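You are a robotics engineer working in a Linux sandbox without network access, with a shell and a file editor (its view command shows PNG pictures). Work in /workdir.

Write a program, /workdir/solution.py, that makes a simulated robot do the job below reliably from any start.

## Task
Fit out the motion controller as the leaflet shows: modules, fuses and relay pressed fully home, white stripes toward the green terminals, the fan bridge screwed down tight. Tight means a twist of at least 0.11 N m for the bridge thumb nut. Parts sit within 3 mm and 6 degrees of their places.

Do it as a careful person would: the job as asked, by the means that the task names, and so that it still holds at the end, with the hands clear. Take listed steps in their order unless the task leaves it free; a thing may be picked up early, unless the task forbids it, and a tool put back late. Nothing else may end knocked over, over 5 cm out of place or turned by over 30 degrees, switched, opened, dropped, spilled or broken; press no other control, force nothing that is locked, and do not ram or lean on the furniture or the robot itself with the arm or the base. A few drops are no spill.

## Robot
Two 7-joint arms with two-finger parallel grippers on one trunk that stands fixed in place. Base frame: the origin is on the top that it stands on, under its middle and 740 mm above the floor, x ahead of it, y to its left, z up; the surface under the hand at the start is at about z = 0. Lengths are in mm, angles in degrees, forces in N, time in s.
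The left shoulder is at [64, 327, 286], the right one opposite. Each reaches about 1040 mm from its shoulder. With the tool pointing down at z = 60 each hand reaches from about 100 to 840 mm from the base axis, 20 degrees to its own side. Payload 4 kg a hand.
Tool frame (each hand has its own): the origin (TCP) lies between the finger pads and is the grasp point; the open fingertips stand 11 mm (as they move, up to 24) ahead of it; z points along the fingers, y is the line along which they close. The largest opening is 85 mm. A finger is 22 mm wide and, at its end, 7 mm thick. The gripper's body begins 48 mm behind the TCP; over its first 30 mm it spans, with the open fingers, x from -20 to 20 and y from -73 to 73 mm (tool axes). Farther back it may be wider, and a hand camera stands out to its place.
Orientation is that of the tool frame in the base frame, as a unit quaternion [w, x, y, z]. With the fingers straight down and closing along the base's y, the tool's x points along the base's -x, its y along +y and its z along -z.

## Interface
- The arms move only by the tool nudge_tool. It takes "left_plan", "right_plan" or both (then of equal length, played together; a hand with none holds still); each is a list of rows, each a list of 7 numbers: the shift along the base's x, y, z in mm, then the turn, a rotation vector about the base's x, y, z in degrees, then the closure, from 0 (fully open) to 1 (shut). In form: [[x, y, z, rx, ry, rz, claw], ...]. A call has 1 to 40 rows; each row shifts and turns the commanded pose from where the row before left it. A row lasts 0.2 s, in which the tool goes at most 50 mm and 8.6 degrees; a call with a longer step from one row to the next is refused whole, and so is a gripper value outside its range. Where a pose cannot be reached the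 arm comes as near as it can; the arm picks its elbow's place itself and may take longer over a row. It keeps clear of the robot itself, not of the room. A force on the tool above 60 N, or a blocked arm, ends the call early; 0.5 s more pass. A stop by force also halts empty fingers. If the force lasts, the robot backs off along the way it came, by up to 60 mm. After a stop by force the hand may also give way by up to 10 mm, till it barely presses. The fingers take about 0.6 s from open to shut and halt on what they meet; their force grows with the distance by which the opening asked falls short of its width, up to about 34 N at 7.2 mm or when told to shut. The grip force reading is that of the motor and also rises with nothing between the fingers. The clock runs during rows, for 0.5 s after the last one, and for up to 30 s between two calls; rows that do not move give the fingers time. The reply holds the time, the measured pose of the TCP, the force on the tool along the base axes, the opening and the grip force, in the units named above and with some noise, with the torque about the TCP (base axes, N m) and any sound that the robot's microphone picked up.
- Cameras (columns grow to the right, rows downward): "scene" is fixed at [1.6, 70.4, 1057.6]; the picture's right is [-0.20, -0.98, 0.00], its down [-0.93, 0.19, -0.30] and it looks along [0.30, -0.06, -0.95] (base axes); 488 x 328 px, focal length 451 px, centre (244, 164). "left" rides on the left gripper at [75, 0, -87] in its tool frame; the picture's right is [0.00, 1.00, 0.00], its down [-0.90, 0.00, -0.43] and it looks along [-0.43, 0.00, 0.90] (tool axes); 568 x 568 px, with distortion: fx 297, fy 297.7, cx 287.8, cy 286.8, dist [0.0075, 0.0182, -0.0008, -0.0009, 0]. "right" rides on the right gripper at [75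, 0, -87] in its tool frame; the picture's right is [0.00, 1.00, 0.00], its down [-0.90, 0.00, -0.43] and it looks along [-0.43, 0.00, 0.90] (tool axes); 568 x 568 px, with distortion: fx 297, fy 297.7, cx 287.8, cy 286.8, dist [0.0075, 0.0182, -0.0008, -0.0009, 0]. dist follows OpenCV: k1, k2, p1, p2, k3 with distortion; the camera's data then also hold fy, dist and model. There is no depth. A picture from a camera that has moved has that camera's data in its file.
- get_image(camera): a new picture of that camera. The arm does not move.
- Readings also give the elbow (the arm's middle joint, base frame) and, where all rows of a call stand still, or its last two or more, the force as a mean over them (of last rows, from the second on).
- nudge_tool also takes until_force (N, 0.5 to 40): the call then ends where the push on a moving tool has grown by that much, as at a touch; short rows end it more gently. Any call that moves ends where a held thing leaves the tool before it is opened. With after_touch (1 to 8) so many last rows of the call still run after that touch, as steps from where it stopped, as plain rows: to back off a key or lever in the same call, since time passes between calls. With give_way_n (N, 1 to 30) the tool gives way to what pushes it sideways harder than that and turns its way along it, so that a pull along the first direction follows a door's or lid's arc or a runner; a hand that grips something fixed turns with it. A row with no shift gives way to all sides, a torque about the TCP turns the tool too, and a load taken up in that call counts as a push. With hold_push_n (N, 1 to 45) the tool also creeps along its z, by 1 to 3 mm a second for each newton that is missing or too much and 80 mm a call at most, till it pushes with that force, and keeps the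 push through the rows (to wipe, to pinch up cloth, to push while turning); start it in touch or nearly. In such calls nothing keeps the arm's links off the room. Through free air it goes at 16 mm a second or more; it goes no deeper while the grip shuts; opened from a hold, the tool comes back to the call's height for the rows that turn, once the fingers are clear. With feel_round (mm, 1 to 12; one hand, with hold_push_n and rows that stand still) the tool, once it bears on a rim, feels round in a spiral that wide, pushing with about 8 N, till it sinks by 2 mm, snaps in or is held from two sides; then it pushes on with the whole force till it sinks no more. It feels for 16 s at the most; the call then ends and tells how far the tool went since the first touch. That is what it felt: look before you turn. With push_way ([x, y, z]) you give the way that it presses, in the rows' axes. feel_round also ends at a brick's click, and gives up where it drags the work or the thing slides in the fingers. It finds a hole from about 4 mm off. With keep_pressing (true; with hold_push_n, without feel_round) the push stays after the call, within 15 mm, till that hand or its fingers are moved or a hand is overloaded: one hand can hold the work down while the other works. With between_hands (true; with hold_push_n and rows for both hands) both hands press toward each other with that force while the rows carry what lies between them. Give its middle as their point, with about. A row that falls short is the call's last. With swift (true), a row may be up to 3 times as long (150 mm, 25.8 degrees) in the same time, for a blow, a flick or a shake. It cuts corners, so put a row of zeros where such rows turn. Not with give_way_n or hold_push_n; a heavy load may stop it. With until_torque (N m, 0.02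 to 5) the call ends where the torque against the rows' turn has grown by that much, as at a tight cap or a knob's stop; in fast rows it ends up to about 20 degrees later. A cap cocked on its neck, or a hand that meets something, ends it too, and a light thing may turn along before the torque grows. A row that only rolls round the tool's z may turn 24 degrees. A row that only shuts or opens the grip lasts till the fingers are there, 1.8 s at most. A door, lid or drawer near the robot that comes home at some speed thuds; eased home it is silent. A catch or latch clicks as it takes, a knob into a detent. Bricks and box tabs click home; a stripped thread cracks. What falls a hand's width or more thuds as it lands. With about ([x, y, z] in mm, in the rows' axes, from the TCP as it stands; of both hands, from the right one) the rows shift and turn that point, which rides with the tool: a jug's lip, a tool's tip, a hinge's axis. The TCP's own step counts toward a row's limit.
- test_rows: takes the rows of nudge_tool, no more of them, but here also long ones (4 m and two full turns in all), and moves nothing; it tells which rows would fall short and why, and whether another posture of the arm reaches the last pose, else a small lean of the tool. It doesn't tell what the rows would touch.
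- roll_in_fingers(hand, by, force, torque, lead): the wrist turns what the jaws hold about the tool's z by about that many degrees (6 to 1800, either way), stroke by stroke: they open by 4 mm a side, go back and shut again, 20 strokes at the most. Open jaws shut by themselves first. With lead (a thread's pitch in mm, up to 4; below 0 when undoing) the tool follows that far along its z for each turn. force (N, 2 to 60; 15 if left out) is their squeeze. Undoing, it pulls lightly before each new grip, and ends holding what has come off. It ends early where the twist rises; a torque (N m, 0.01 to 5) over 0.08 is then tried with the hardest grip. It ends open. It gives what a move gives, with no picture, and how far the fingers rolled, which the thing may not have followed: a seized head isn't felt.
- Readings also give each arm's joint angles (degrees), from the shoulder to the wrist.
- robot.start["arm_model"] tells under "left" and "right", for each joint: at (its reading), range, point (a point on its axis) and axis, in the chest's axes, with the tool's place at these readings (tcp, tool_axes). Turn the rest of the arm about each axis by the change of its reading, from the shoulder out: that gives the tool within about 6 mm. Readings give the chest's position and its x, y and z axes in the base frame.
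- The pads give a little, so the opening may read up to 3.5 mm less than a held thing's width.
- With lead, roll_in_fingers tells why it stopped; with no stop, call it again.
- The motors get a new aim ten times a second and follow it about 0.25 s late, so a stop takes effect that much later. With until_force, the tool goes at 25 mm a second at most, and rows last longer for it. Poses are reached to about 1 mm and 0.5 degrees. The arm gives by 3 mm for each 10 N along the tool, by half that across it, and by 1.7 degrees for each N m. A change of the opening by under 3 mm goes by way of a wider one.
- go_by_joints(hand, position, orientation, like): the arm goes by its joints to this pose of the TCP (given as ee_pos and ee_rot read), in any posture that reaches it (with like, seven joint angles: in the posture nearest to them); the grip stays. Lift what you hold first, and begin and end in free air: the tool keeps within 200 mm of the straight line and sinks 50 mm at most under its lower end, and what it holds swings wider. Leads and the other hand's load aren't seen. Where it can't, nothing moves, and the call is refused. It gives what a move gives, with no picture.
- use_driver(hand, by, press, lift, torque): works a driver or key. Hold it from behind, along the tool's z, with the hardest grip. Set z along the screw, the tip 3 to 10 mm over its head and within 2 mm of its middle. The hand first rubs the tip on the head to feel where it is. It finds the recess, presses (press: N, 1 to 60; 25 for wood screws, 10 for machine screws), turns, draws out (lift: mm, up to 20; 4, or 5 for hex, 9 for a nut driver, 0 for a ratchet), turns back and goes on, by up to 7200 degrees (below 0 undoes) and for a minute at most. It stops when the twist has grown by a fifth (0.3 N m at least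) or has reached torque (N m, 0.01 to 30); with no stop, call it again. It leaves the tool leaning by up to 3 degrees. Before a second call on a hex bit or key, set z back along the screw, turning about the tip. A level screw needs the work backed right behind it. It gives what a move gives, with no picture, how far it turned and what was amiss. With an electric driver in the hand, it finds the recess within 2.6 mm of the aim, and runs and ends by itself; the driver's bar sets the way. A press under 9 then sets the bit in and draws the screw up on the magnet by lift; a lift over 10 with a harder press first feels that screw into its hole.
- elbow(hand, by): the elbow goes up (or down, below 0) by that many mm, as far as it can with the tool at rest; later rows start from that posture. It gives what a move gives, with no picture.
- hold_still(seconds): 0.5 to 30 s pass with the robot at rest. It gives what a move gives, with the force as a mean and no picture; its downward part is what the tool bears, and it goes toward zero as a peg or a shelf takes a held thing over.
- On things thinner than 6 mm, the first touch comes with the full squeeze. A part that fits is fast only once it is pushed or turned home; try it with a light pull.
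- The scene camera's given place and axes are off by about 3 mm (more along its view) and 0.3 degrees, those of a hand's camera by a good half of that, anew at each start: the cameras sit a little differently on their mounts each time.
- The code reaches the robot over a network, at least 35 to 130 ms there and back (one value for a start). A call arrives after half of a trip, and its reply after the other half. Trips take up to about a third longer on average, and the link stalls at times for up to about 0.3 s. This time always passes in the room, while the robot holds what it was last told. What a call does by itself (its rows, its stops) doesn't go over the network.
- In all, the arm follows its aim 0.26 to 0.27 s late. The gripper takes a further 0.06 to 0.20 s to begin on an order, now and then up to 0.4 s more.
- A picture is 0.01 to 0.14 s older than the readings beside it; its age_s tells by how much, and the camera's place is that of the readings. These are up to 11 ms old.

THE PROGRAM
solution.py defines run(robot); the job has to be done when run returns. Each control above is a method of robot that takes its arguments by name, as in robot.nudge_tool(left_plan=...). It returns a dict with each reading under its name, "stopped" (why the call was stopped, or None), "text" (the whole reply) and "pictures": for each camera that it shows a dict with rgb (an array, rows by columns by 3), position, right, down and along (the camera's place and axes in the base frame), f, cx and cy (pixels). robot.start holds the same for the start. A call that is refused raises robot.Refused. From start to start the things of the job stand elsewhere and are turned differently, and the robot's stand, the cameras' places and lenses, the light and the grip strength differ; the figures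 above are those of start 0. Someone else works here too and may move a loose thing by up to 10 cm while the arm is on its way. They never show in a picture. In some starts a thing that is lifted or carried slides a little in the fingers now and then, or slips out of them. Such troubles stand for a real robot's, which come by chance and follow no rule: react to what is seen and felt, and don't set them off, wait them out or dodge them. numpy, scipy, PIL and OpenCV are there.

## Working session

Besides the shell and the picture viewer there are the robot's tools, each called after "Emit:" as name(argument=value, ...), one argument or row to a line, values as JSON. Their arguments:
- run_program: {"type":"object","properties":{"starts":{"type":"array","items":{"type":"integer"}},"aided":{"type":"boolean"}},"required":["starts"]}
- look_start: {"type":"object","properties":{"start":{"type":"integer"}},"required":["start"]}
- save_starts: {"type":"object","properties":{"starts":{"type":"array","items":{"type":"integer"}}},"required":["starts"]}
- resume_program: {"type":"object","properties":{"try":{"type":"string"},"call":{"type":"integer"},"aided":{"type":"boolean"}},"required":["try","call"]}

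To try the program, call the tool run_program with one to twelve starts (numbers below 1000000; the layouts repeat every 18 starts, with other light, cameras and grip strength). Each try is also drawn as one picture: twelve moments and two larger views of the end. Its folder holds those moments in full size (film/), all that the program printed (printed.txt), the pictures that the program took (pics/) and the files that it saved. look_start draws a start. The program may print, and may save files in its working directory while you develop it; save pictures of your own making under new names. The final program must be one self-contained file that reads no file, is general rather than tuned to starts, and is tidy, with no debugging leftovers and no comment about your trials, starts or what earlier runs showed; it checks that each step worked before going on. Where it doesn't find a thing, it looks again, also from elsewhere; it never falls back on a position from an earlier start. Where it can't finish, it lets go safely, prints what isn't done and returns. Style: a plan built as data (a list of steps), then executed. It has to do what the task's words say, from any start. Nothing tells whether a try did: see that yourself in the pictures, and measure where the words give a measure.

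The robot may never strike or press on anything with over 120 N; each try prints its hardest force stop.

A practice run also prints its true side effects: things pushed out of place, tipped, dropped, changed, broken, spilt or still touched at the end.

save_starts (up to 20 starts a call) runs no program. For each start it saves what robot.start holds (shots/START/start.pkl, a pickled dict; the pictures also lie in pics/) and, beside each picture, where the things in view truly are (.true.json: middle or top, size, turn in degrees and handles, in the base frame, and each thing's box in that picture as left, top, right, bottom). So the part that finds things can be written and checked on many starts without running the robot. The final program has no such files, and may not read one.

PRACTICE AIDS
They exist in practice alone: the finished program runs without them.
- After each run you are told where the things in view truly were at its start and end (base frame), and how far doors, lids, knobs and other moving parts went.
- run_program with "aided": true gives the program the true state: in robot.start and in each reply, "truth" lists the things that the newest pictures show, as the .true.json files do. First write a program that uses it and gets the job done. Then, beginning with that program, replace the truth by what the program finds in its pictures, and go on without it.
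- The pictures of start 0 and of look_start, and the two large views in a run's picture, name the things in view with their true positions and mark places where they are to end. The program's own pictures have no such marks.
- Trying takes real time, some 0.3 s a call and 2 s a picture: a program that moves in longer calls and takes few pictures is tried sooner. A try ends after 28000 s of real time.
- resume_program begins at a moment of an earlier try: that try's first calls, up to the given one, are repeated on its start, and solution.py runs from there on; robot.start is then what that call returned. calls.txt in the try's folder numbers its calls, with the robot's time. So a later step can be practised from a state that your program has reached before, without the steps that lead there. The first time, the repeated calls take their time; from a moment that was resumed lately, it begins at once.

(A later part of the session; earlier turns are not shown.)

```bash
cd /workdir && grep -v '^   \. ' runs/016_start16/log.txt | tail -80 | cut -c1-260
```

```text
 349    709 detour [ 36.1  15.2 -35.9 136.   43.7  34.2  72.1] 0s
 349    709 detour [ 36.1  15.2 -35.9 136.   43.7  34.2  72.1] 0s
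 349    709 FAIL in advance : the arm found no way there
 351    739    . nudge l  [386.  455.2 239.5] F [-0.3 -0.3  0.2] w 84.4  
 352    740    . go_by l  [386.9 455.5 239.9] F [1.1 0.3 0.3] w 84.4  1s
 352    740 glide True False [0.7 0.2] [-40.7  11.6 -23.3 107.8   5.4  61.6 151.5]
 355    743    . nudge l  [383.2 214.  238.2] F [0.9 0.5 0.5] w 84.4  
 356    744    . go_by l  [382.7 212.9 240.4] F [-0.3 -0.2 -0.1] w 84.4  1s
 356    744 glide True False [0.6 0.3] [ 12.9   9.6  -8.  109.2   1.6  61.4  76.5]
 359    747    . nudge l  [379.3 -14.1 236.6] F [-0.4 -0.5 -0.2] w 84.4  
 360    748    . go_by l  [378.7 -15.3 239.9] F [0.3 0.1 0.4] w 84.4  1s
 360    748 glide True False [0.4 0.2] [ 38.5  25.9 -13.1  86.5   6.2  68.3  36. ]
 363    753    . nudge l  [ 279.5 -101.8  239.7] F [ 0.  -0.8 -0.7] w 84.4  
 364    754    . go_by l  [ 280.5 -101.6  239.9] F [-0.1  0.  -0.1] w 84.4  1s
 364    754 glide True False [0.4 0.1] [ 36.4  33.8 -44.5  82.8  24.2  73.1 128.9]
 367    756    . nudge l  [276.8 111.9 237.7] F [-0.1 -0.6  0.9] w 84.4  
 368    757    . go_by l  [278.6 112.2 240. ] F [ 0.1 -0.6 -0.1] w 84.4  1s
 368    757 glide True False [0.3 0.3] [  1.8   8.7 -48.1 113.6   7.5  60.8 144.8]
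 371    766    . nudge l  [315.5 412.5 239.7] F [ 0.   0.4 -1. ] w 84.4  
 372    768    . nudge l  [317.1 423.3 240. ] F [ 0.4  0.7 -0.2] w 84.4  
 373    769    . go_by l  [319.  421.7 240.1] F [ 0.2 -0.6  0. ] w 84.4  1s
 373    769 glide True True [0.1 0.3] [-31.4   0.7 -11.5 119.3  -0.1  60.1 -99. ]
 376    772    . nudge l  [298.5 559.5 319.1] F [-0.2  0.6  0.1] w 84.4  
 377    773    . go_by l  [299.8 559.8 319.7] F [-0.4 -0.6 -0.5] w 84.4  1s
 377    773 glide True False [0.4 0.2] [-43.2   3.8   1.1 100.3  -0.2  76.  -45.7]
 379    776    . nudge r  [ 395.5 -417.5  240.7] F [0.2 0.6 0.8] w 85.2  
 380    777    . go_by r  [ 396.8 -417.4  239.9] F [-0.4 -0.4  0.4] w 85.2  1s
 380    777 glide True False [0.4 0.2] [-70.2  34.9 -85.7 107.1  36.5  73.8 110.3]
 383    780    . nudge r  [ 364.5 -232.3  240.4] F [-0.6  0.3  0.2] w 85.2  
 384    781    . go_by r  [ 364.5 -232.4  240.3] F [-0.6  0.8  0.3] w 85.2  1s
 384    781 glide True False [0.5 0.1] [-38.4  17.1 -69.2 111.7  18.1  63.3  49.1]
 387    784    . nudge r  [369.9  -5.1 237.8] F [-0.4 -0.1  1. ] w 85.2  
 388    785    . go_by r  [369.4  -6.8 240. ] F [-0.3  0.   1.2] w 85.2  1s
 388    785 glide True False [0.4 0.2] [  7.4  37.5 -66.1  90.   35.2  75.7  59.9]
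 391    788    . nudge r  [299.7 110.6 240. ] F [-0.4  0.2  0.1] w 85.2  
 392    789    . go_by r  [299.6 110.5 240.3] F [-0.1 -0.3  1. ] w 85.2  1s
 392    789 glide True False [0.5 0. ] [ 26.6  48.  -72.6  78.6  45.4  85.1 102.6]
 395    792    . nudge r  [318.2 -97.5 241.4] F [ 0.  -0.2 -0.5] w 85.2  
 396    793    . go_by r  [318.1 -99.5 240.6] F [ 0.5 -0.9  0.9] w 85.2  1s
 396    793 glide True False [0.9 0.2] [-13.3  46.5 -98.2 107.7  46.4  83.5 139.5]
 399    802    . nudge r  [ 317.1 -403.5  239.8] F [-0.2 -0.5 -0.1] w 85.2  
 400    804    . nudge r  [ 317.6 -428.3  239.8] F [-1.4  0.7  0. ] w 85.2  
 401    805    . go_by r  [ 317.6 -428.3  239.8] F [ 0.3  0.2 -0.2] w 85.2  1s
 401    805 glide True True [0.8 0.1] [-76.1   3.2 -56.3 118.3   2.9  59.9 -77.7]
 403    828    . go_by r  [244.6  25.2 100.5] F [-0.1 -0.4  0.1] w 85.2  24s
 403    828 swing  [  4.4  42.6 -62.9 129.3  68.4  20.9 -17. ]
 406    833    . nudge r  [216.1  97.7 130. ] F [-0.2 -0.2 -0.3] w 85.2  
 407    834    . go_by r  [216.2  97.5 129. ] F [0.4 0.4 1. ] w 85.2  1s
 407    834 glide True False [0.6 0.1] [ 40.2  41.4 -39.7  93.2  19.   58.9 -74. ]
 410    839    . nudge r  [231.7 143.9 120.8] F [0.1 0.3 0.4] w 85.2  
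 411    840    . go_by r  [231.7 143.9 121. ] F [0.6 0.5 0.3] w 85.2  1s
 411    840 glide True False [0.6 0.3] [  68.    40.2   -5.1   84.5    5.9   60.2 -165.2]
 414    849    . nudge r  [238.9 101.4 130.9] F [ 0.   0.5 -1.1] w 85.2  
 415    850    . go_by r  [238.1  99.9 130.6] F [ 0.6 -0.6  0.3] w 85.2  1s
 415    850 glide True True [0.5 0.2] [ 39.5  48.4 -63.9 101.9  62.8  71.1  53.6]
 418    857    . nudge r  [ 302.1 -562.1  319.8] F [-0.4  0.5 -0.2] w 85.2  
 419    858    . go_by r  [ 300.3 -559.6  320.1] F [ 0.3 -0.2 -0.2] w 85.2  1s
 419    858 glide True True [0.5 0.3] [-69.    4.9 -26.9  99.5   2.   76.1  11.6]
 421    866    . nudge l  [290.8 151.1  97.3] F [ 0.   0.4 -0.7] w 84.4  
 422    866    . go_by l  [290.8 149.  100.4] F [-0.5 -0.1 -0.8] w 84.4  1s
 422    866 glide True True [0.6 0.2] [  1.2  29.6 -20.1 123.6 -17.3  42.5 134.2]
 425    872    . nudge l  [214.2 102.6 127.1] F [-0.2 -0.2 -0.4] w 84.4  
 426    873    . go_by l  [215.7 103.2 129.5] F [ 0.7  0.  -0.3] w 84.4  1s
 426    873 glide True False [0.3 0.2] [ 83.5  21.2  45.1 127.  -26.3  49.8  -9.9]
 428    881    . go_by l  [231.6  56.  121.8] F [ 0.3 -0.5 -0.5] w 84.4  8s
 428    881 swing  [  79.6   22.4   25.5  121.2   -9.9   43.3 -137.8]
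 431    890    . nudge l  [238.3 100.2 132. ] F [-0.2 -0.2 -0.5] w 84.4  
 432    891    . go_by l  [238.3 100.1 130.5] F [ 0.9 -0.3 -0.3] w 84.4  1s
 432    891 glide True True [0.2 0.3] [ 36.6  15.3 -35.6 135.7  43.5  34.8  72.3]
 433    891 survey 49s ['red', 'purple', 'red', 'purple', 'purple'] [('controller', [231.0, 99.0]), ('module tray', [289.0, 339.0]), ('fan tray', [298.0, -126.0]), ('processor', [407.0, 258.0]), ('relay', [149.0, 404.0]), ('radio', [412.0, 388.0]), ('purple dr
 433    891 ===== thumb nut (first stud) 209 MB real 1368 cpu 273
 433    891 detour [ 36.6  15.3 -35.6 135.7  43.5  34.8  72.3] 0s
 433    891 detour [ 36.6  15.3 -35.6 135.7  43.5  34.8  72.3] 0s
 433    891 detour [ 36.6  15.3 -35.6 135.7  43.5  34.8  72.3] 0s
 433    891 FAIL in advance : the arm found no way there
 433    891 ===== thumb nut (first stud) 209 MB real 1368 cpu 273
 433    891 detour [ 36.6  15.3 -35.6 135.7  43.5  34.8  72.3] 0s
 433    891 detour [ 36.6  15.3 -35.6 135.7  43.5  34.8  72.3] 0s
 433    891 detour [ 36.6  15.3 -35.6 135.7  43.5  34.8  72.3] 0s
 433    891 FAIL in advance : the arm found no way there
```

```bash
cd /workdir && cat src/a_geometry.py src/b_arms.py src/f_world.py
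```

```text
"""Fits out the motion controller: drivers, relay, fuses, modules, spacers, fan bridge and thumb nuts.

Lengths are in mm, angles in degrees, forces in N. Poses are 4 x 4 matrices.
"""
import contextlib
import copy
import itertools
from collections.abc import Callable
from dataclasses import dataclass, field, replace
from functools import cache, cached_property

import cv2
import numpy as np
from scipy.spatial import ConvexHull
from scipy.spatial.transform import Rotation

cv2.setNumThreads(1)
HANDS = ("left", "right")
X, Y, Z = np.eye(3)


class Failed(Exception):
    """A step did not work out; the message tells what was seen or felt."""


class Lost(Failed):
    """A thing is not where it was last seen."""


# ---------------------------------------------------------------- geometry

def unit(v):
    return v / np.linalg.norm(v, axis=-1, keepdims=True)


def pose(place=(0, 0, 0), axes=np.eye(3)):
    T = np.eye(4)
    T[:3, :3], T[:3, 3] = axes, place
    return T


def shift(x=0.0, y=0.0, z=0.0):
    return pose((x, y, z))


def turn(axis, degrees=1.0):
    return pose(axes=cv2.Rodrigues(np.radians(degrees) * np.asarray(axis, float))[0])


def inv(T):
    return pose(-T[:3, :3].T @ T[:3, 3], T[:3, :3].T)


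def carry(T, points):
    return np.asarray(points) @ T[:3, :3].T + T[:3, 3]


def turned_about(T, point, rotvec):
    return shift(*point) @ turn(rotvec) @ shift(*-np.asarray(point)) @ T


def rotvec(axes):
    return Rotation.from_matrix(axes).as_rotvec(degrees=True)


def angle(a, b):
    return np.degrees(np.arccos(np.clip(np.dot(unit(a), unit(b)), -1, 1)))


def gap(A, B):
    """Distance and angle between two poses."""
    cosine = (np.trace(A[:3, :3].T @ B[:3, :3]) - 1) / 2
    return np.linalg.norm(A[:3, 3] - B[:3, 3]), np.degrees(np.arccos(np.clip(cosine, -1, 1)))


def swing(a, b):
    """The shortest turn from direction a to direction b, as a rotation vector."""
    axis = np.cross(a, b)
    return axis / (np.linalg.norm(axis) + 1e-12) * angle(a, b)


def arc(start, end, long_way):
    """Poses 12 mm or 2.7 degrees apart on the straight line from start to end, spinning about the vertical the short or long way."""
    change = end[:3, :3] @ start[:3, :3].T
    spin = np.degrees(np.arctan2(change[1, 0] - change[0, 1], change[0, 0] + change[1, 1]))
    lean = rotvec(turn(Z, -spin)[:3, :3] @ change)
    spin -= 360 * long_way * np.sign(spin)
    way = end[:3, 3] - start[:3, 3]
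    count = int(max(np.linalg.norm(way) / 12, np.hypot(spin, np.linalg.norm(lean)) / 2.7)) + 2
    return [pose(start[:3, 3] + share * way, (turn(Z, share * spin) @ turn(lean, share) @ start)[:3, :3])
            for share in np.linspace(0, 1, count)]


def every(count, path):
    """The end of a path and every so many poses on the way there."""
    return [*path[count:-1:count], path[-1]]


def box_points(low, high, step):
    """Points on the faces of a box."""
    ticks = [np.linspace(a, b, max(2, int(np.ceil((b - a) / step)) + 1)) for a, b in zip(low, high)]
    grid = np.stack(np.meshgrid(*ticks, indexing="ij"), -1).reshape(-1, 3)
    return grid[((grid == low) | (grid == high)).any(1)]


DOWN = turn(Y, 180)


# ---------------------------------------------------------------- arms and what they must keep clear of

FULL_OPENING = 85.0
NO_LOAD = np.zeros((1, 3))


def tip_reach(opening):
    """How far the fingertips stand ahead of the TCP."""
    return float(np.interp(opening, (0, 10, 20, 30, 40, 60, 85), (24.2, 24.3, 24.0, 23.4, 22.4, 18.8, 11.0)))


def finger_boxes(opening):
    """Pads, finger backs and knuckles in the tool frame, as (low corner, high corner)."""
    tip, half = tip_reach(opening), opening / 2
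    boxes = []
    for width, thick, back, front in ((11, 7.5, 18, 0), (11, 14, 38, 18), (18, 32, 62, 38)):
        boxes.append(((-width, half, tip - back), (width, half + thick, tip - front)))
        boxes.append(((-width, -half - thick, tip - back), (width, -half, tip - front)))
    return boxes


BODY_BOXES = (((-20, -73, -78), (20, 73, -40)), ((-42, -60, -140), (42, 60, -78)), ((40, -25, -125), (100, 25, -78)))
BODY_POINTS = np.vstack([box_points(*box, 12) for box in BODY_BOXES] + [box_points((-48, -48, -360), (48, 48, -140), 24)])


@cache
def finger_points(opening):
    return np.vstack([box_points(*box, 4 if k < 4 else 6) for k, box in enumerate(finger_boxes(opening))])


class Relief:
    """Height of whatever stands on the table, on a grid of 1 mm."""

    CORNER, SIZE = np.array([-150, -850]), (1000, 1700)

    def __init__(self, heights=None):
        self.heights = np.zeros(self.SIZE, np.float32) if heights is None else heights

    def add(self, shape, T, below=np.inf):
        """Raises the outline of each of the shape's solids, or of those that end below a height, to its top."""
        for _, outline, *levels in (solid for solid in shape.solids if solid[3] < below):
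            points = carry(T, [(*corner, level) for corner in outline for level in levels])
            hull = cv2.convexHull(np.round(points[:, 1::-1] - self.CORNER[::-1]).astype(np.int32))
            col, row, cols, rows = np.maximum(cv2.boundingRect(hull), 0)
            patch = self.heights[row:row + rows, col:col + cols]
            if patch.size:
                mask = cv2.fillConvexPoly(np.zeros(patch.shape, np.uint8), np.int32(hull - (col, row)), 1)
                np.maximum(patch, mask * np.float32(points[:, 2].max()), out=patch)

    def grown(self, margin):
        return Relief(cv2.dilate(self.heights, np.ones((2 * margin + 1,) * 2, np.uint8)))

    def under(self, points):
        cells = np.clip(np.rint(points[..., :2] - self.CORNER).astype(int), 0, np.subtract(self.SIZE, 1))
        return self.heights[cells[..., 0], cells[..., 1]]

    def clearance(self, points):
        return np.min(points[..., 2] - self.under(points), -1)


class Room:
    """What a hand keeps clear of: closely with its fingers, more widely with its body."""

    def __init__(self, relief, margin=2):
        self.tight, self.wide = relief.grown(margin), relief.grown(4 * margin)

    def cost(self, T, opening):
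        """Grows as the hand comes near to things; infinite where it does not fit."""
        body = self.wide.clearance(carry(T, BODY_POINTS))
        fits = body > 4 and self.tight.clearance(carry(T, finger_points(round(opening)))) > 0
        return 120 / body if fits else np.inf

    def headroom(self, T, load=NO_LOAD, floor=0):
        """The least height of the open hand and its load over what is under them, or over the floor."""
        points = carry(T, np.vstack([BODY_POINTS, finger_points(0)[::3], finger_points(85)[::3], load]))
        return min(self.wide.clearance(points), points[:, 2].min() - floor)

    def lifts(self, path, load):
        """How far each pose of a path must be raised to pass over what is known, and over any part that may lie there."""
        lacks = np.array([15 - self.headroom(T, load, 35) for T in path])
        apart = np.abs(np.arange(len(path))[:, None] - np.arange(len(path)))
        return np.maximum((lacks - 7 * np.maximum(apart - 2, 0)).max(1), 0)


class Arm:
    """Kinematics of one arm, taken as a ball shoulder, an elbow and a ball wrist."""

    SWIVELS = np.arange(-60, 61, 10)

    def __init__(self, model, chest):
        self.limits = np.array(model["range"])
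        points, axes = np.array(model["point"]) + chest, unit(np.array(model["axis"]))
        T, upright_points, upright_axes = np.eye(4), [], []
        for point, axis, reading in zip(points, axes, model["at"]):
            upright_points.append(carry(T, point))
            upright_axes.append(T[:3, :3] @ axis)
            T = T @ turned_about(np.eye(4), point, -reading * axis)
        tool = T @ pose(np.array(model["tcp"]) + chest, np.array(model["tool_axes"]).T)
        self.signs = np.sign(np.sum(upright_axes, 1))
        self.shoulder = np.append(upright_points[0][:2], upright_points[1][2])
        self.upper, self.fore, self.hand = np.diff([upright_points[k][2] for k in (1, 3, 5)] + [tool[2, 3]])
        self.flange = np.round(tool[:3, :3])

    def forward(self, joints):
        """Tool pose, elbow and wrist."""
        q = np.asarray(joints) * self.signs
        T = shift(*self.shoulder) @ turn(Z, q[0]) @ turn(Y, q[1]) @ turn(Z, q[2]) @ shift(z=self.upper)
        elbow = T[:3, 3]
        T = T @ turn(Y, q[3]) @ shift(z=self.fore)
        return T @ turn(Z, q[4]) @ turn(Y, q[5]) @ turn(Z, q[6]) @ pose(self.hand * Z, self.flange), elbow, T[:3, 3]

    def postures(self, T):
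        """Joint angles for each swivel of the elbow and each flip of shoulder and wrist, with their strain."""
        line = T[:3, 3] - self.hand * T[:3, 2] - self.shoulder
        length = np.linalg.norm(line)
        cosine = (length ** 2 - self.upper ** 2 - self.fore ** 2) / (2 * self.upper * self.fore)
        if not -0.81 < cosine < 0.97:
            return np.zeros((4 * len(self.SWIVELS), 7)), np.full(4 * len(self.SWIVELS), np.inf)
        bend, along = np.degrees(np.arccos(cosine)), line / length
        up = unit(Z - along * along[2])
        foot = (self.upper ** 2 - self.fore ** 2 + length ** 2) / (2 * length)
        swivel = np.radians(self.SWIVELS)[:, None]
        elbow = foot * along + np.sqrt(self.upper ** 2 - foot ** 2) * (np.cos(swivel) * up + np.sin(swivel) * np.cross(along, up))
        upper = elbow / self.upper
        hinge = unit(np.cross(upper, line))
        shoulder = np.stack([np.cross(hinge, upper), hinge, upper], 2)
        wrist = (shoulder @ turn(Y, bend)[:3, :3]).transpose(0, 2, 1) @ T[:3, :3] @ self.flange.T
        joints = np.vstack([np.c_[a, np.full(len(a), bend), b] for a in self.ball(shoulder) for b in self.ball(wrist)])
        joints = (joints * self.signs + 180) % 360 - 180
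        room = np.minimum(joints - self.limits[:, 0], self.limits[:, 1] - joints)
        room[:, 3] *= 4
        room[:, 4] = np.minimum(room[:, 4], 145 - np.abs(joints[:, 4]))
        links = self.shoulder + np.linspace(elbow, np.broadcast_to(line, elbow.shape), 5)
        apart = np.minimum(np.linalg.norm(links[..., :2], axis=2).min(0) - 110,
                           np.linalg.norm(links[-1, :, :2] - self.shoulder[:2] * (1, -1), axis=1) - 150)
        room = np.minimum(room.min(1), np.tile(apart / 3, 4))
        strain = 2 * np.maximum(25 - room, 0) + 0.25 * np.tile(np.abs(self.SWIVELS), 4)
        strain += np.maximum(20 - np.abs(joints[:, 5]), 0) + 2 * max(42 - bend, 0)
        return joints, np.where(room > 6, strain, np.inf)

    @staticmethod
    def ball(M):
        a = np.degrees(np.c_[np.arctan2(M[:, 1, 2], M[:, 0, 2]), np.arccos(np.clip(M[:, 2, 2], -1, 1)),
                             np.arctan2(M[:, 2, 1], -M[:, 2, 0])])
        return a, a * (1, -1, 1) + (180, 0, 180)

    def follow(self, joints, poses):
        """The postures that these come to as the tool goes straight through the poses, and the most strain on the way."""
        strain = np.zeros(len(joints))
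        for T in poses:
            choices, more = self.postures(T)
            steps = np.linalg.norm((joints[:, None] - choices) * (0.6, 1, 0.6, 1, 0.8, 1, 0.8), axis=2) + 1e3 * np.isinf(more)
            strain = np.where(steps.min(1) < 70, np.maximum(strain, more[steps.argmin(1)]), np.inf)
            joints = choices[steps.argmin(1)]
            if np.isinf(strain).all():
                break
        return joints, strain

    def course(self, poses):
        """Postures at the first pose, with their strain when the tool goes on straight through the others."""
        first, strain = self.postures(poses[0])
        return first, np.maximum(strain, self.follow(first, poses[1:])[1])


# ---------------------------------------------------------------- what stands where

WALL_X = 680
ROBOT_BODY = Shape(block("black", 110, 90, 0, 1100, (5, 0)), *[disc("black", 130, 0, 420, (60, y)) for y in (-330, 330)])


@dataclass(eq=False)
class Thing:
    kind: Kind
    pose: np.ndarray
    driven: bool = False  # felt or heard to go home
    fitted: bool = False  # seen to be home as well
    mishaps: int = 0  # since it was last put down as planned
    misses: list = field(default_factory=list)  # (hand, tool pose) at the ends of legs that came to nothing

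    @property
    def centre(self):
        return carry(self.pose, self.kind.shape.centre)


class World:
    """The things that have been found, and the table under them."""

    def __init__(self, table=None):
        self.things, self.table = [], table

    @property
    def board(self):
        return self.things[0] if self.things else None

    @property
    def loose(self):
        return [thing for thing in self.things if not thing.kind.flat and not thing.fitted]

    def shapes(self, but=None):
        return [(thing.kind.shape, thing.pose) for thing in self.things if thing is not but]

    def blockers(self, but):
        """What may stand between a camera and that thing."""
        return [(thing.kind.shape, thing.pose) for thing in self.things if not (thing is but or thing.kind.flat)] + self.on_board()[:1]

    def beside(self, thing):
        return [other for other in self.loose if other is not thing and other.kind.shape.radius < 50
                and np.linalg.norm(other.centre - thing.centre) < 55]

    def take_in(self, views, names):
        """Adds those of the named things that the views show and that aren't known yet."""
        known = [thing.kind.name for thing in self.things]
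        wanted = [KINDS[name] for name in dict.fromkeys(names) for _ in range(names.count(name) - known.count(name))]
        for match in find(views, wanted, self.shapes(), self.chance()) if wanted else []:
            kind, T = match.kind, match.pose
            if kind.flat:
                T = locate_flat(views, kind, T, [(thing.kind.shape, thing.pose) for thing in self.loose])
            elif kind.shape.radius > 50:
                best = [evidence.view for evidence in evidence_round(views, kind, match.centre, [], 3)]
                T = refine(best, [kind.shape], T, softens=(6, 5, 5, 4, 4, 3, 3, 2, 1))
            self.add(Thing(kind, T))

    def add(self, thing):
        self.things.append(thing)
        self.table.explain(thing.kind.shape, thing.pose)

    def on_board(self):
        return [(STUDS, self.board.pose)] + [(thing.kind.shape, thing.pose) for thing in self.things if thing.fitted]

    def move_board(self, T):
        change = T @ inv(self.board.pose)
        for thing in self.things:
            if thing.fitted or thing is self.board:
                thing.pose = change @ thing.pose

    def chance(self):
        """How likely each place on the table is to hold something that belongs to the job."""
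        if self.board is None:
            return self.table.top * (GRID[..., 0] < 500)
        near = np.clip((750 - np.linalg.norm(GRID - self.board.centre, axis=2)) / 300, 0.05, 1)
        return near * self.table.top * np.where(self.table.bulky, 0 if self.furnished else 0.25, 1)

    @property
    def furnished(self):
        return sum(thing.kind.flat for thing in self.things) == 3

    def ground(self, below=np.inf):
        """What parts may lie on, as far as it ends below that height."""
        relief = Relief()
        for thing in self.things:
            if thing.kind.flat or (thing.fitted and np.isinf(below)):
                relief.add(thing.kind.shape, thing.pose, below)
        return relief

    def relief(self, but=None):
        relief = Relief()
        if self.table:
            step = int(GRID_STEP)
            heights = self.table.heights().repeat(step, 0).repeat(step, 1)
            row, col = (GRID[0, 0, :2] - Relief.CORNER).astype(int) - 1
            relief.heights[row:row + heights.shape[0], col:col + heights.shape[1]] = heights
        relief.heights[WALL_X - Relief.CORNER[0]:] = 2000
        for shape, T in [(ROBOT_BODY, np.eye(4))] + self.shapes(but) + (self.on_board() if self.board else []):
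            relief.add(shape, T)
        return relief

    def free_spots(self, thing, count=6):
        """Bare places with room round them where the thing may be put down, the handiest first."""
        bare = self.table.top & ~morph(self.table.covered, cv2.MORPH_OPEN, 12) & (self.relief(thing).grown(2).under(GRID) == 0)
        room = cv2.distanceTransform(np.pad(bare, 1).astype(np.uint8), cv2.DIST_L2, 5)[1:-1, 1:-1] * GRID_STEP
        way = np.linalg.norm(GRID - thing.centre, axis=2) + np.linalg.norm(GRID - self.board.centre, axis=2)
        worth = np.minimum(room, 100) - 0.06 * way - 0.25 * np.maximum(np.abs(GRID[..., 0] - 350) - 70, 0)
        worth[room < thing.kind.shape.radius + 16] = -np.inf
        spots = []
        while len(spots) < count and np.isfinite(worth.max()):
            spots.append(GRID[np.unravel_index(worth.argmax(), worth.shape)])
            worth[np.linalg.norm(GRID - spots[-1], axis=2) < 70] = -np.inf
        return spots
```

```bash
cd /workdir && cat src/g_routes.py src/h_hands.py
```

```text
# ---------------------------------------------------------------- grasps, and routes from where a part lies to its seat

PAD_HALF_WIDTH, STEEPEST, HOVER, LIFT = 11, 68, 90, 40


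def surface(shape, step=0.8):
    """Points on the four-cornered faces of a shape, with their normals and the areas that they stand for."""
    points, normals, areas = [], [], []
    for face, normal in zip(shape.faces, shape.normals):
        if len(face) == 4:
            sides = shape.corners[face[[1, 3]]] - shape.corners[face[0]]
            lengths = np.linalg.norm(sides, axis=1)
            shares = np.array(list(itertools.product(*[(np.arange(n) + 0.5) / n for n in np.ceil(lengths / step)])))
            points += list(shape.corners[face[0]] + shares @ sides)
            normals += [normal] * len(shares)
            areas += [lengths.prod() / len(shares)] * len(shares)
    return np.array(points), np.array(normals), np.array(areas)


class Grasps:
    """Ways to pinch a kind of thing, the best first: tool poses in its frame. Those of a family have the same axes."""

    def __init__(self, kind, from_above):
        shape, rows = kind.shape, []
        points, normals, areas = surface(shape)
        lines = [(turn(Z, 90), 0)] + [(turn(Z, 0), 3)] * (kind.symmetry != ROUND) + [(turn(X, 90), 10)] * (kind.tips is None)
        for family, ((line, extra), lean) in enumerate(itertools.product(lines, (0,) if from_above else range(0, 360, 10))):
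            axes = (line @ turn(Y, lean) @ DOWN)[:3, :3]
            faces = np.abs(normals @ axes[:, 1]) > 0.3
            across, aside, deep = ((points[faces] - shape.centre) @ axes).T
            depths = np.arange(deep.min() + 3, min(deep.max() + 2, deep.min() + 30))
            depths = np.array([shape.centre[2] - kind.tips]) if from_above else depths
            for offset in (0,) if from_above else range(-15, 16, 3):
                margins = np.minimum(PAD_HALF_WIDTH - np.abs(across - offset), depths[:, None] - deep)
                halves = np.max(np.abs(aside) * (margins > -1.2), 1)
                patches = np.minimum(*[((margins > 0.5) & (side * aside > halves[:, None] - 0.35)) @ areas[faces] for side in (-1, 1)])
                for depth, half, patch in zip(depths, halves, patches):
                    span = 2 * (half if from_above else np.abs(aside).max())
                    if patch > 3.5 and span < FULL_OPENING - 8:
                        tool = pose(shape.centre, axes) @ shift(offset, 0, depth - tip_reach(2 * half))
                        cost = extra + 70 / np.sqrt(patch) + 0.02 * offset ** 2
                        rows += [(cost, 2 * family + k, tool * (sign, sign, 1, 1), 2 * half, span) for k, sign in enumerate((1, -1))]
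        rows.sort(key=lambda row: row[0])
        self.costs, self.families, self.tools, self.widths, self.spans = (np.array(column) for column in zip(*rows))
        self.reaches = np.array([tip_reach(width) for width in self.widths])

    def fingertips(self, chosen, play):
        """Points on what the ends of the fingers sweep as they close from that far off the part, in the tool frame."""
        across, out, back = np.array([(x, y, z) for x in np.linspace(-1, 1, 7) for y in np.linspace(0, 1, 4)
                                      for z in (0, 6, 12) if z == 0 or abs(x) == 1]).T
        inner, outer = self.widths[chosen, None] / 2, self.spans[chosen, None] / 2 + play + 7.5
        finger = np.broadcast_arrays(across * PAD_HALF_WIDTH, inner + out * (outer - inner), self.reaches[chosen, None] - back)
        return np.concatenate([np.stack(finger, 2) * (1, side, 1) for side in (-1, 1)], 1)


grasps_for = cache(Grasps)


def raised(T, height):
    """A tool pose taken up by so much, square to the line along which the fingers close."""
    return shift(*height * unit(Z - T[:3, 1] * T[2, 1])) @ T


@dataclass(eq=False)
class Leg:
    """One hand carries a part from its start to a target."""

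    cost: float
    hand: "Hand"
    start: np.ndarray
    target: np.ndarray
    grasp: np.ndarray  # the tool's pose in the part's frame
    widths: tuple  # the least and the most that the fingers may read when they hold it
    opening: float
    last: bool = False  # the target is the part's seat

    @cached_property
    def courses(self):
        """(Cost, tool poses) from over the start on: gliding to the target either way round or, at a price, not at all."""
        pick, place = self.start @ self.grasp, self.target @ self.grasp
        lines = [arc(raised(pick, LIFT), raised(place, LIFT), long_way) for long_way in (False, True)]
        ahead = [(0.05 * len(line), [*every(9, line), place]) for line in lines] + [(120, [])]
        return [(cost, [raised(pick, HOVER), pick, *poses]) for cost, poses in ahead]

    @cached_property
    def whole_cost(self):
        return self.cost + 0.5 * min(cost + self.hand.strain(course) for cost, course in self.courses)


def best_legs(legs, count):
    """The cheapest legs, with the way from start to target counted in."""
    legs = sorted((leg for leg in legs if np.isfinite(leg.cost)), key=lambda leg: leg.cost)
    return sorted(legs[:2 * count + 2], key=lambda leg: leg.whole_cost)[:count]


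class Router:
    """Plans how a part gets to its seat: at once, or by way of being put down in handier poses."""

    def __init__(self, world, hands, thing, seat):
        self.hands, self.thing, self.kind, self.seat = hands, thing, thing.kind, seat
        self.relief, self.spots, self.strains = world.relief(thing), world.free_spots(thing), {}
        self.room = self.play = None

    def first_leg(self, numbers_of_stops):
        """Tries routes with wide margins first, then with narrow ones; failing these, only gets the part into the open."""
        for way, margin in itertools.product((numbers_of_stops, (None,)), (2, 1)):
            self.room, self.play = Room(self.relief, margin), 2 * margin
            for stops in way:
                leg = self.fetch() if stops is None else self.route(self.thing.pose, stops)
                if leg:
                    return leg
        return None

    def fetch(self):
        """A leg to a free spot with any pinch from above that fits, however the part turns between the fingers."""
        T, pinches = self.thing.pose, []
        points, middle = carry(T, self.kind.shape.corners), carry(T, self.kind.balance_point)
        low, high = points[:, 2].min(), points[:, 2].max()
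        levels = np.arange(low + 0.8, high - 2, max(1, (high - low) / 5))
        for yaw, lean, offset, level in itertools.product(range(0, 360, 15), (0, -15, 15), (0, -5, 5, -10, 10), levels):
            frame = shift(*middle[:2], level) @ turn(Z, yaw) @ turn(Y, lean) @ DOWN
            sides = carry(inv(frame), points)[:, 1]
            width = np.ptp(sides)
            tool = frame @ shift(offset, sides.min() + width / 2, -tip_reach(width))
            if width < FULL_OPENING - 10 and np.isfinite(self.room.cost(tool, width)):
                cost = self.room.cost(tool, width + 2 * self.play) + abs(offset) + 0.15 * abs(lean) + width + 2 * level
                pinches += [(cost, tool, width)] * bool(np.isfinite(cost))
        legs = [Leg(cost + self.strain(hand, tool), hand, T, T, inv(T) @ tool, (1, width + 2.5), width + 2 * self.play)
                for cost, tool, width in sorted(pinches, key=lambda pinch: pinch[0])[:80] for hand in self.hands]
        for leg in sorted((leg for leg in legs if np.isfinite(leg.cost)), key=lambda leg: leg.cost)[:10]:
            ends = []
            for spot, yaw in itertools.product(self.spots, (0, 45, -45, 90, -90)):
                target = self.kind.stood(turn(Z, yaw) @ T, spot)
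                cost = self.room.cost(target @ leg.grasp, leg.opening) + self.strain(leg.hand, target @ leg.grasp)
                ends += [replace(leg, target=target, cost=cost + len(ends))] * bool(cost < 50)
            if ends:
                return best_legs(ends, 1)[0]
        return None

    def route(self, T, stops):
        """The first leg, with the cost of all, of a route with so many stops on the table."""
        grasps = grasps_for(self.kind, stops == 0 and self.kind.tips is not None)
        starts = self.kind.twins(T)
        picks = np.array([self.costs(grasps, start, 0.4, np.ones(len(grasps.costs), bool)) for start in starts])
        cheapest = picks.min(0) + grasps.costs

        def legs_to(target, extra=0):
            costs = cheapest + self.costs(grasps, target, 0.4 if stops else 2, np.isfinite(cheapest).any(0)) + extra
            return [Leg(costs[h, k], self.hands[h], starts[picks[:, h, k].argmin()], target, grasps.tools[k],
                        (max(grasps.widths[k] - 4.5, 0.7), grasps.widths[k] + 2.5), grasps.spans[k] + 2 * self.play, stops == 0)
                    for h, k in enumerate(costs.argmin(1))]

        if np.isinf(cheapest).all():
            return None
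        if stops == 0:
            legs = [leg for target in self.kind.twins(self.seat) for leg in legs_to(target)]
        else:
            legs = self.legs_with_stop(legs_to, stops)
        return next(iter(best_legs(legs, 1)), None)

    def legs_with_stop(self, legs_to, stops):
        legs, fair = [], 80 * (stops + 1)
        for spot in self.spots:
            places = [shift(*spot) @ turn(Z, yaw) for yaw in range(0, 360, 30)]
            rests = {leg: place @ rest for rest, release, extra in self.releases(stops) for place in places
                     for leg in legs_to(place @ release, extra)}
            for leg in best_legs(rests, 10 if stops == 1 else 2):
                onward = self.route(rests[leg], stops - 1)
                if onward:
                    legs.append(replace(leg, cost=leg.cost + onward.whole_cost))
            if any(leg.whole_cost < fair for leg in best_legs(legs, 1)):
                break
            fair += 15
        return legs

    def releases(self, stops):
        """Rests from which the seat may be reached in time, poses from which the part drops into them, and their cost."""
        for rest in self.kind.rests:
            tilt, steadiness = angle(rest[:3, 2], Z), self.kind.steadiness(rest)
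            if rest is self.kind.rests[0] or (steadiness > 10 and tilt < 115 * (stops - 1)):
                yield rest, rest, 100 / steadiness
                for axis in (X, -X, Y, -Y) if tilt < 1 and steadiness > 25 else ():
                    yield rest, self.kind.stood(turn(axis, 12) @ rest, np.zeros(3)), 15

    def costs(self, grasps, T, margin, among):
        """For each hand and grasp, the cost of holding the part at that pose; infinite where it can't be done."""
        costs = np.full((len(self.hands), len(among)), np.inf)
        chosen = np.flatnonzero(among & (grasps.tools[:, :3, 2] @ T[2, :3] < -np.cos(np.radians(STEEPEST))))
        tools = T @ grasps.tools[chosen]
        tips = grasps.fingertips(chosen, self.play) @ tools[:, :3, :3].transpose(0, 2, 1) + tools[:, None, :3, 3]
        chosen = chosen[self.room.tight.clearance(tips) > margin] if len(chosen) else chosen
        for family in np.unique(grasps.families[chosen]):
            members = chosen[grasps.families[chosen] == family]
            tool = T @ grasps.tools[members[0]]
            cost = self.room.cost(tool, grasps.spans[members[0]] + 2 * self.play) + 0.15 * angle(tool[:3, 2], -Z)
            if np.isfinite(cost):
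                costs[:, members] = [[cost + self.strain(hand, tool)] for hand in self.hands]
        return costs

    def strain(self, hand, tool):
        key = hand.name, np.rint(tool[:3] * (10, 10, 10, 0.1)).astype(int).tobytes()
        if key not in self.strains:
            missed = sum(other is hand and np.all(np.less(gap(tool, T), (15, 15))) for other, T in self.thing.misses)
            self.strains[key] = hand.strain([raised(tool, HOVER), tool]) + 25 * missed + 3 * hand.parked
        return self.strains[key]


# ---------------------------------------------------------------- the hands

STILL, MOST_ROWS = [0.0] * 6, 40
RANDOM = np.random.default_rng(0)


class Hand:
    """One arm with its gripper and camera: its latest readings and its moves."""

    def __init__(self, robot, name):
        self.robot, self.name, self.side = robot, name, 1 if name == "left" else -1
        self.arm = Arm(robot.start["arm_model"][name], robot.start["chest position"])
        self.camera = Camera(robot.start["pictures"][name])
        self.claw, self.parked, self.snapped, self.stopped, self.text = 0.0, False, False, None, ""
        self.park = np.array([300, 560 * self.side, 320])
        self.read(robot.start)
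        self.aim = self.tool

    def read(self, reply):
        w, *xyz = reply[self.name + "_ee_rot"]
        self.tool = pose(reply[self.name + "_ee_pos"], Rotation.from_quat([*xyz, w]).as_matrix())
        self.joints, self.width = np.array(reply[self.name + "_joint angles"]), reply[self.name + "_width"]

    def call(self, control, aim=None, may_stop=False, **arguments):
        """Gives an order after which the tool is to be at aim, or wherever it comes to."""
        reply = control(**{name: value for name, value in arguments.items() if value is not None})
        self.read(reply)
        self.stopped, self.text = reply["stopped"], reply["text"]
        self.snapped |= "snap" in self.text
        self.aim = self.tool if self.stopped or aim is None else aim
        if self.stopped and "left the tool" in self.stopped:
            raise Failed("it slipped out of the fingers")
        if self.stopped and not may_stop:
            raise Failed(self.stopped)

    def plan(self, rows):
        return {self.name + "_plan": [[*map(float, row), self.claw] for row in rows]}

    def nudge(self, rows, aim=None, **options):
        self.call(self.robot.nudge_tool, aim, any(options.values()), **self.plan(rows), **options)

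    def rows_through(self, poses, step, twist=8.4):
        """Rows that take the tool straight from pose to pose, none of them longer than the step and the twist."""
        rows = []
        for start, end in zip([self.aim, *poses], poses):
            row = np.r_[end[:3, 3] - start[:3, 3], rotvec(end[:3, :3] @ start[:3, :3].T)]
            count = int(max(np.linalg.norm(row[:3]) / step, np.linalg.norm(row[3:]) / twist)) + 1
            rows += [row / count] * count
        return rows

    def move(self, *poses, step=48, touch=None):
        """Goes straight through the poses, by so much a row. With touch, it ends where it meets that force."""
        rows = self.rows_through(poses, step)
        for first in range(0, len(rows), MOST_ROWS - 1):
            self.nudge(rows[first:first + MOST_ROWS - 1] + [STILL], poses[-1], until_force=touch)
            if self.stopped:
                break

    def in_reach(self, poses):
        """Whether the robot could take the tool straight through the poses."""
        try:
            return "fall short" not in self.robot.test_rows(**self.plan(self.rows_through(poses, 2000, 180)))["text"]
        except self.robot.Refused:
            return False

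    def set_opening(self, opening):
        """Takes effect with the next rows."""
        self.claw = float(np.clip(1 - opening / FULL_OPENING, 0, 1))

    def grip(self, opening):
        self.set_opening(opening)
        self.nudge([STILL], self.aim)

    def push_down(self, force, rows=(STILL,) * 7, feel=None):
        """Pushes straight down during the rows; with feel, it feels round so widely for a hole."""
        self.nudge(rows, hold_push_n=force, push_way=[0, 0, -1], feel_round=feel)

    def roll(self, degrees, lead, torque):
        """Screws what is between the fingers onward and leaves them open. Tells whether the twist has reached the torque."""
        self.call(self.robot.roll_in_fingers, may_stop=True, hand=self.name, by=degrees, lead=lead, force=15, torque=torque)
        self.set_opening(self.width)
        return "torque asked for" in self.text

    def look(self):
        rgb = self.robot.get_image(camera=self.name)["pictures"][self.name]["rgb"]
        return View(self.camera, rgb, self.tool).behind([(hand_shape(self.width), self.tool)])

    def strain(self, course):
        """The least strain of a course; infinite if it comes near to where the other hand is parked."""
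        ends = carry(course[-1], [(0, 0, 0), (0, 0, -self.arm.hand)])
        other = self.park * (1, -1, 1) + [(0, 0, 0), (0, 0, self.arm.hand)]
        return self.arm.course(course)[1].min() if np.linalg.norm(ends[:, None] - other, axis=2).min() > 260 else np.inf

    def clear_between(self, start, end, room, load):
        """Whether the hand stays clear of things, and near to the straight line, as its joints turn from start to end."""
        path = [self.arm.forward(joints)[0] for joints in np.linspace(start, end, 20)]
        places = np.array(path)[:, :3, 3]
        stray = np.linalg.norm(places[:, None] - np.linspace(places[0], places[-1]), axis=2).min(1).max()
        if stray > 190 or places[:, 2].min() < places[[0, -1], 2].min() - 45:
            return False
        least = min(20, room.headroom(path[0], load) - 3, room.headroom(path[-1], load) - 3)
        return all(room.headroom(T, load) > least for T in path)

    def turn_joints(self, T, posture):
        """Goes to a pose by the joints; tells whether the robot took the order."""
        x, y, z, w = Rotation.from_matrix(T[:3, :3]).as_quat()
        try:
            self.call(self.robot.go_by_joints, T, hand=self.name, position=T[:3, 3].tolist(), orientation=[w, x, y, z],
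                      like=posture.tolist())
        except self.robot.Refused:
            return False
        return True

    def swing(self, course, room, load, posture):
        """Goes to the start of a course by the joints, if that way is clear."""
        lack = 45 - room.headroom(self.aim, load)
        if lack > 3:
            self.move(shift(z=min(lack, 100)) @ self.aim)
        return self.clear_between(self.joints, posture, room, load) and self.turn_joints(course[0], posture)

    def glide(self, course, room, load, long_way):
        """Goes to the start of a course on a straight line, low over what is in between, if all of it is in reach."""
        line = arc(self.aim, course[0], long_way)
        lifts = room.lifts(line, load)
        path = [shift(z=lift) @ T for lift, T in zip(lifts, line)]
        if lifts.max() > 200 or not self.in_reach([path[0], *every(9, path), *course]):
            return False
        self.move(path[0], *every(3, path), course[0])
        if self.claw == 1 and np.all(np.less(gap(self.tool, course[0]), (5, 3))):
            return True
        return self.turn_joints(course[0], self.joints) or np.all(np.less(gap(self.tool, course[0]), (3, 2)))

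    def detour(self, postures, room, load):
        """Goes to some posture from which the way to one of these is clear."""
        for spread in np.linspace(0.3, 1.5, 50):
            for posture in postures:
                via = (self.joints + posture) / 2 + RANDOM.normal(0, spread, 7) * (20, 20, 10, 20, 10, 10, 10)
                T = self.arm.forward(via)[0]
                fit = np.all(np.abs(via) < self.arm.limits[:, 1] - 10) and 50 < room.headroom(T, load) < 250 and self.strain([T]) < 60
                if fit and all(self.clear_between(*ends, room, load) for ends in ((self.joints, via), (via, posture))):
                    if self.turn_joints(T, via):
                        return

    def ways(self, courses):
        """(Cost, course, posture) for swings and (cost, course, long way) for glides. A load is rather glided than swung."""
        swings, glides = [], []
        for cost, course in courses:
            postures, strains = self.arm.course(course)
            costs = cost + strains + 0.15 * np.abs(postures - self.joints).max(1) + (200 if self.claw == 1 else 15)
            swings += [(costs[k], course, postures[k]) for k in np.argsort(costs)[:10] if np.isfinite(costs[k])]
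            for long_way in (False, True) if np.isfinite(strains).any() else ():
                line = arc(self.aim, course[0], long_way)
                joints, on_the_way = self.arm.follow(self.joints[None], every(9, line))
                strain = 0.2 * on_the_way + self.arm.follow(joints, course)[1]
                glides.append((cost + min(strain.item(), 150) + 0.15 * len(line), course, long_way))
        return sorted(swings, key=lambda way: way[0])[:30], sorted(glides, key=lambda way: way[0])[:4]

    def travel(self, courses, room, load=NO_LOAD):
        """Goes to the start of the best of the (cost, poses), in a posture that suits all its poses. Returns these."""
        self.parked = False
        for _ in range(3):
            swings, glides = self.ways(courses)
            ways = [(way, self.swing) for way in swings] + [(way, self.glide) for way in glides]
            for (_, course, manner), go in sorted(ways, key=lambda way: way[0][0]):
                if go(course, room, load, manner):
                    return course
            self.detour([posture for _, _, posture in swings[:8:2]], room, load)
        raise Failed("the arm found no way there")
```

```bash
cd /workdir && cat src/i_looking.py src/k_plan.py
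```

```text
# ---------------------------------------------------------------- getting about and looking

LOOKOUTS = ((380, 430, 70), (380, 230, 70), (360, 0, 70), (300, -100, -10), (290, 120, -30), (330, 420, -70))  # x, y, yaw
BOARD_SIGHTS = ((80, 25), (170, -10), (-90, 5), (0, -15))  # yaw and lean of the tool
CLOSE_SIGHTS = np.array([(25, 70, 70), (-45, 0, 65), (25, -70, 70)])  # where the part is in the tool frame


class Scout:
    """The two hands, of which one works while the other is parked, and what they have seen."""

    def __init__(self, robot):
        self.hands, self.world = [Hand(robot, name) for name in HANDS], World()
        self.surveys, self.driver_colours = 0, None

    def park(self, hand):
        if not hand.parked:
            with contextlib.suppress(Failed):
                courses = [(0, [shift(*hand.park) @ turn(Z, yaw) @ DOWN]) for yaw in range(0, 360, 30)]
                hand.travel(courses, Room(self.world.relief()))
                hand.parked = True

    def go(self, hand, courses):
        """Parks the other hand, opens this one and takes it to the start of the best of the (cost, poses). Returns these."""
        self.park(self.hands[hand is self.hands[0]])
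        if hand.claw:
            hand.grip(FULL_OPENING)
        return hand.travel(courses, Room(self.world.relief()))

    def look_from(self, hand, choices):
        """A view for each list of (cost, poses) that the hand can get to."""
        views = []
        for courses in choices:
            with contextlib.suppress(Failed):
                self.go(hand, courses)
                views.append(hand.look())
        return views

    def overview(self, hand):
        """Views of the hand's side of the table, each time from somewhat different places."""
        choices = []
        for lookout in LOOKOUTS:
            x, y, yaw = lookout + RANDOM.uniform(-30, 30, 3) * (self.surveys > 0)
            choices.append([(abs(more), [shift(x, hand.side * y, 240) @ turn(Z, hand.side * yaw + more) @ DOWN]) for more in (0, 25, -25)])
        views = self.look_from(hand, choices)
        if views and not self.surveys:
            hand.camera.balance([view.rgb for view in views])
        return views

    def board_views(self, hand):
        middle = shift(*self.world.board.pose[:2, 3], 20)
        room, choices = Room(self.world.relief()), []
        for yaw, lean in BOARD_SIGHTS:
            courses = []
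            for more, other in itertools.product(range(-60, 61, 20), (lean, 0, -lean)):
                T = middle @ turn(Z, hand.side * yaw + more) @ turn(Y, other) @ DOWN @ shift(-35, 0, -105)
                lack = max(25 - room.headroom(T), 0)
                courses.append((abs(more) + 3 * abs(other - lean) + lack, [shift(z=lack) @ T]))
            choices.append(courses)
        return [view.behind(self.world.on_board()) for view in self.look_from(hand, choices)]

    def survey(self, parts):
        """Looks the table over with both hands, and finds the board, the trays and those of the parts that aren't fitted."""
        views = [view for hand in self.hands for view in self.overview(hand)]
        self.surveys += 1
        old, world = self.world, World(Table(views))
        world.take_in(views, ["controller"])
        if world.board is None:
            raise Failed("the controller is not to be seen")
        for thing in old.things:
            if thing.fitted:
                world.add(replace(thing, pose=world.board.pose @ inv(old.board.pose) @ thing.pose))
        for name in ("module tray", "fan bridge", "fan tray"):
            world.take_in(views, [name])
        self.world = world
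        near = [view for hand in self.hands[::-1] for view in self.board_views(hand)]
        if self.driver_colours is None:
            world.move_board(calibrate(near, MARKS, world.board.pose))
            judge_blur(near, TERMINALS[::2], world.board.pose)
            self.driver_colours = [bar_colour(near, bar, world.board.pose) for bar in COLOUR_BARS]
        else:
            world.move_board(refine(near, MARKS, world.board.pose, FLAT, softens=(3, 2, 2, 1.2, 0.6, 0.6)))
        world.take_in(views + near, parts(self.driver_colours))
        for tray in world.things[1:]:
            if tray.kind.flat:
                tray.pose = locate_flat(views, tray.kind, tray.pose, [(thing.kind.shape, thing.pose) for thing in world.loose])

    def views_of(self, thing, distance):
        """Three views of where a part should be, by the hand that gets there more easily; after a mishap from other sides."""
        room, place, choices = Room(self.world.relief()), thing.centre, {hand: [] for hand in self.hands}
        sights = CLOSE_SIGHTS * distance
        for hand, lean, yaw in itertools.product(self.hands, (0, 20, -20), range(0, 360, 30)):
            outward = unit((place - hand.arm.shoulder) * (1, 1, 0))
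            frame = shift(*place) @ turn(np.cross(Z, outward), lean) @ turn(Z, yaw) @ DOWN
            way = [frame @ shift(*-point) for ends in zip(sights, sights[1:]) for point in np.linspace(*ends, 6)]
            lack = max(22 - min(room.headroom(T) for T in way), 0)
            cost = abs(lean) + 0.7 * lack + RANDOM.uniform(0, 30) * bool(thing.mishaps)
            choices[hand] += [(cost, [shift(z=lack) @ frame @ shift(*-sight) for sight in sights])] * bool(lack < 200)
        ease = {hand: min((cost + hand.strain(poses) for cost, poses in choices[hand]), default=np.inf) for hand in self.hands}
        hand, views = min(self.hands, key=lambda hand: ease[hand] + 12 * hand.parked), []
        for T in self.go(hand, choices[hand]):
            if views:
                hand.move(T)
            views.append(hand.look())
        return views

    def relocate(self, views, thing):
        """Corrects a part's pose; tells whether the views show it."""
        world = self.world
        views = [view.behind(world.blockers(thing)) for view in views]
        T = locate(views, thing.kind, thing.pose, world.shapes(thing), world.ground(), world.ground(BOARD_TOP + 1))
        thing.pose = thing.pose if T is None else T
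        return T is not None

    def inspect(self, thing):
        """Finds the exact pose of a part, and of those beside it. If it isn't there, it looks round from higher up."""
        world, close = self.world, 1.8 if thing.kind.shape.radius > 50 else 1
        for _ in range(3):
            views = self.views_of(thing, close)
            if self.relocate(views, thing):
                for other in world.beside(thing):
                    self.relocate(views, other)
                return
            thing.mishaps += 1
            views += self.views_of(thing, 2.3)
            nearby = find(views, [thing.kind], world.shapes(thing), world.chance())
            if not nearby:
                break
            thing.pose = nearby[0].pose
        raise Lost("it is not where it was")

    def seen_at(self, view, thing, T, spread):
        """The pose of a thing that should be at T, or None if the view doesn't show it there."""
        kind = thing.kind
        view = view.behind(self.world.on_board() if kind.flat else self.world.blockers(thing))
        T = refine([view], MARKS if kind.flat else [kind.shape], T, spread, softens=(2, 1.2, 1.2, 0.6, 0.6))
        evidences = evidence_round([view], kind, carry(T, kind.shape.centre), [] if kind.flat else self.world.shapes(thing))
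        return T if evidences and present(evidences, kind, T) else None

    def follow_board(self, view):
        """Keeps up with small shifts of the board."""
        board = self.world.board
        T = self.seen_at(view, board, board.pose, (0.7, 0.7, 0.001, 0.001, 0.001, 0.4))
        if T is None or np.any(np.greater(gap(T, board.pose), (4, 2))):
            raise Lost("the board is not where it was")
        self.world.move_board(T)


# ---------------------------------------------------------------- the plan

THREAD_PITCH, THREAD_LENGTH, NUT_TORQUE = 0.8, 4.6, 0.16
ROUNDS = 14


@dataclass(frozen=True)
class Step:
    """A part and its place: x and y on the board, and the heights of its foot where it enters and where it is home."""

    part: str
    place: str
    at: tuple
    entry: float
    seat: float
    means: Callable

    def __str__(self):
        return f"{self.part} ({self.place})"

    def seat_on(self, board):
        return board.pose @ shift(*self.at, self.seat)

    def offset(self, board, T):
        """How far a pose is beside the seat, above it, and turned from it."""
        kind = KINDS[self.part]
        local = inv(self.seat_on(board)) @ kind.plain(T)
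        return np.linalg.norm(local[:2, 3]), local[2, 3], turns_between(kind, local[None, :3, :3], np.eye(3)[None]).item()

    def entered(self, board, T):
        return bool(np.all(np.less(self.offset(board, T), (3, self.entry - self.seat - 1.5, 10))))

    def home(self, board, T):
        return bool(np.all(np.less(np.abs(self.offset(board, T)), (2, 1.6, 5))))


def make_plan(driver_colours):
    """The leaflet's steps. Bars on the board tell which colour of driver goes where."""
    plugs = [(f"{colour} driver", f"axis {k + 1}") for k, colour in enumerate(driver_colours)]
    plugs += [("blue fuse", "15 A"), ("yellow fuse", "20 A"), ("relay", "relay"), ("radio", "radio"), ("processor", "processor")]
    studs = (("first stud", (-STUD_X, STUD_Y)), ("second stud", (STUD_X, STUD_Y)))
    return [
        *[Step(part, f"{socket} socket", SOCKETS[socket][0], SOCKET_TOP, 14.0, press) for part, socket in plugs],
        *[Step("spacer", stud, at, STUD_TOP, BOARD_TOP, slide) for stud, at in studs],
        Step("fan bridge", "both studs", (0, STUD_Y), STUD_TOP, 41.6, slide),
        *[Step("thumb nut", stud, at, STUD_TOP, 45.6, screw) for stud, at in studs],
    ]


def parts_for(driver_colours):
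    return [step.part for step in make_plan(driver_colours)]


def execute(fitter, step):
    """Goes at a step till it is done; where something is lost, or mishaps pile up, the table is looked over anew."""
    mishaps, lost = 0, False
    for _ in range(ROUNDS):
        try:
            if lost:
                lost = False
                fitter.survey(parts_for)
            if fitter.advance(step):
                return True
        except Failed as trouble:
            print(f"{step}: {trouble}")
            mishaps += 1
            lost = isinstance(trouble, Lost) or mishaps % 4 == 0
    return False


def first_survey(fitter):
    for _ in range(3):
        try:
            fitter.survey(parts_for)
            return True
        except Failed as trouble:
            print(f"Survey: {trouble}")
    return False


def run(robot):
    fitter = Fitter(robot)
    if first_survey(fitter):
        left = make_plan(fitter.driver_colours)
        while left and execute(fitter, left[0]):
            print(f"Fitted: {left.pop(0)}")
        print("Not done: " + ", ".join(map(str, left)) if left else "The controller is fitted out.")
    else:
        print("Not done: nothing is fitted, as the controller was not found.")
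    for hand in fitter.hands:
        fitter.park(hand)
```

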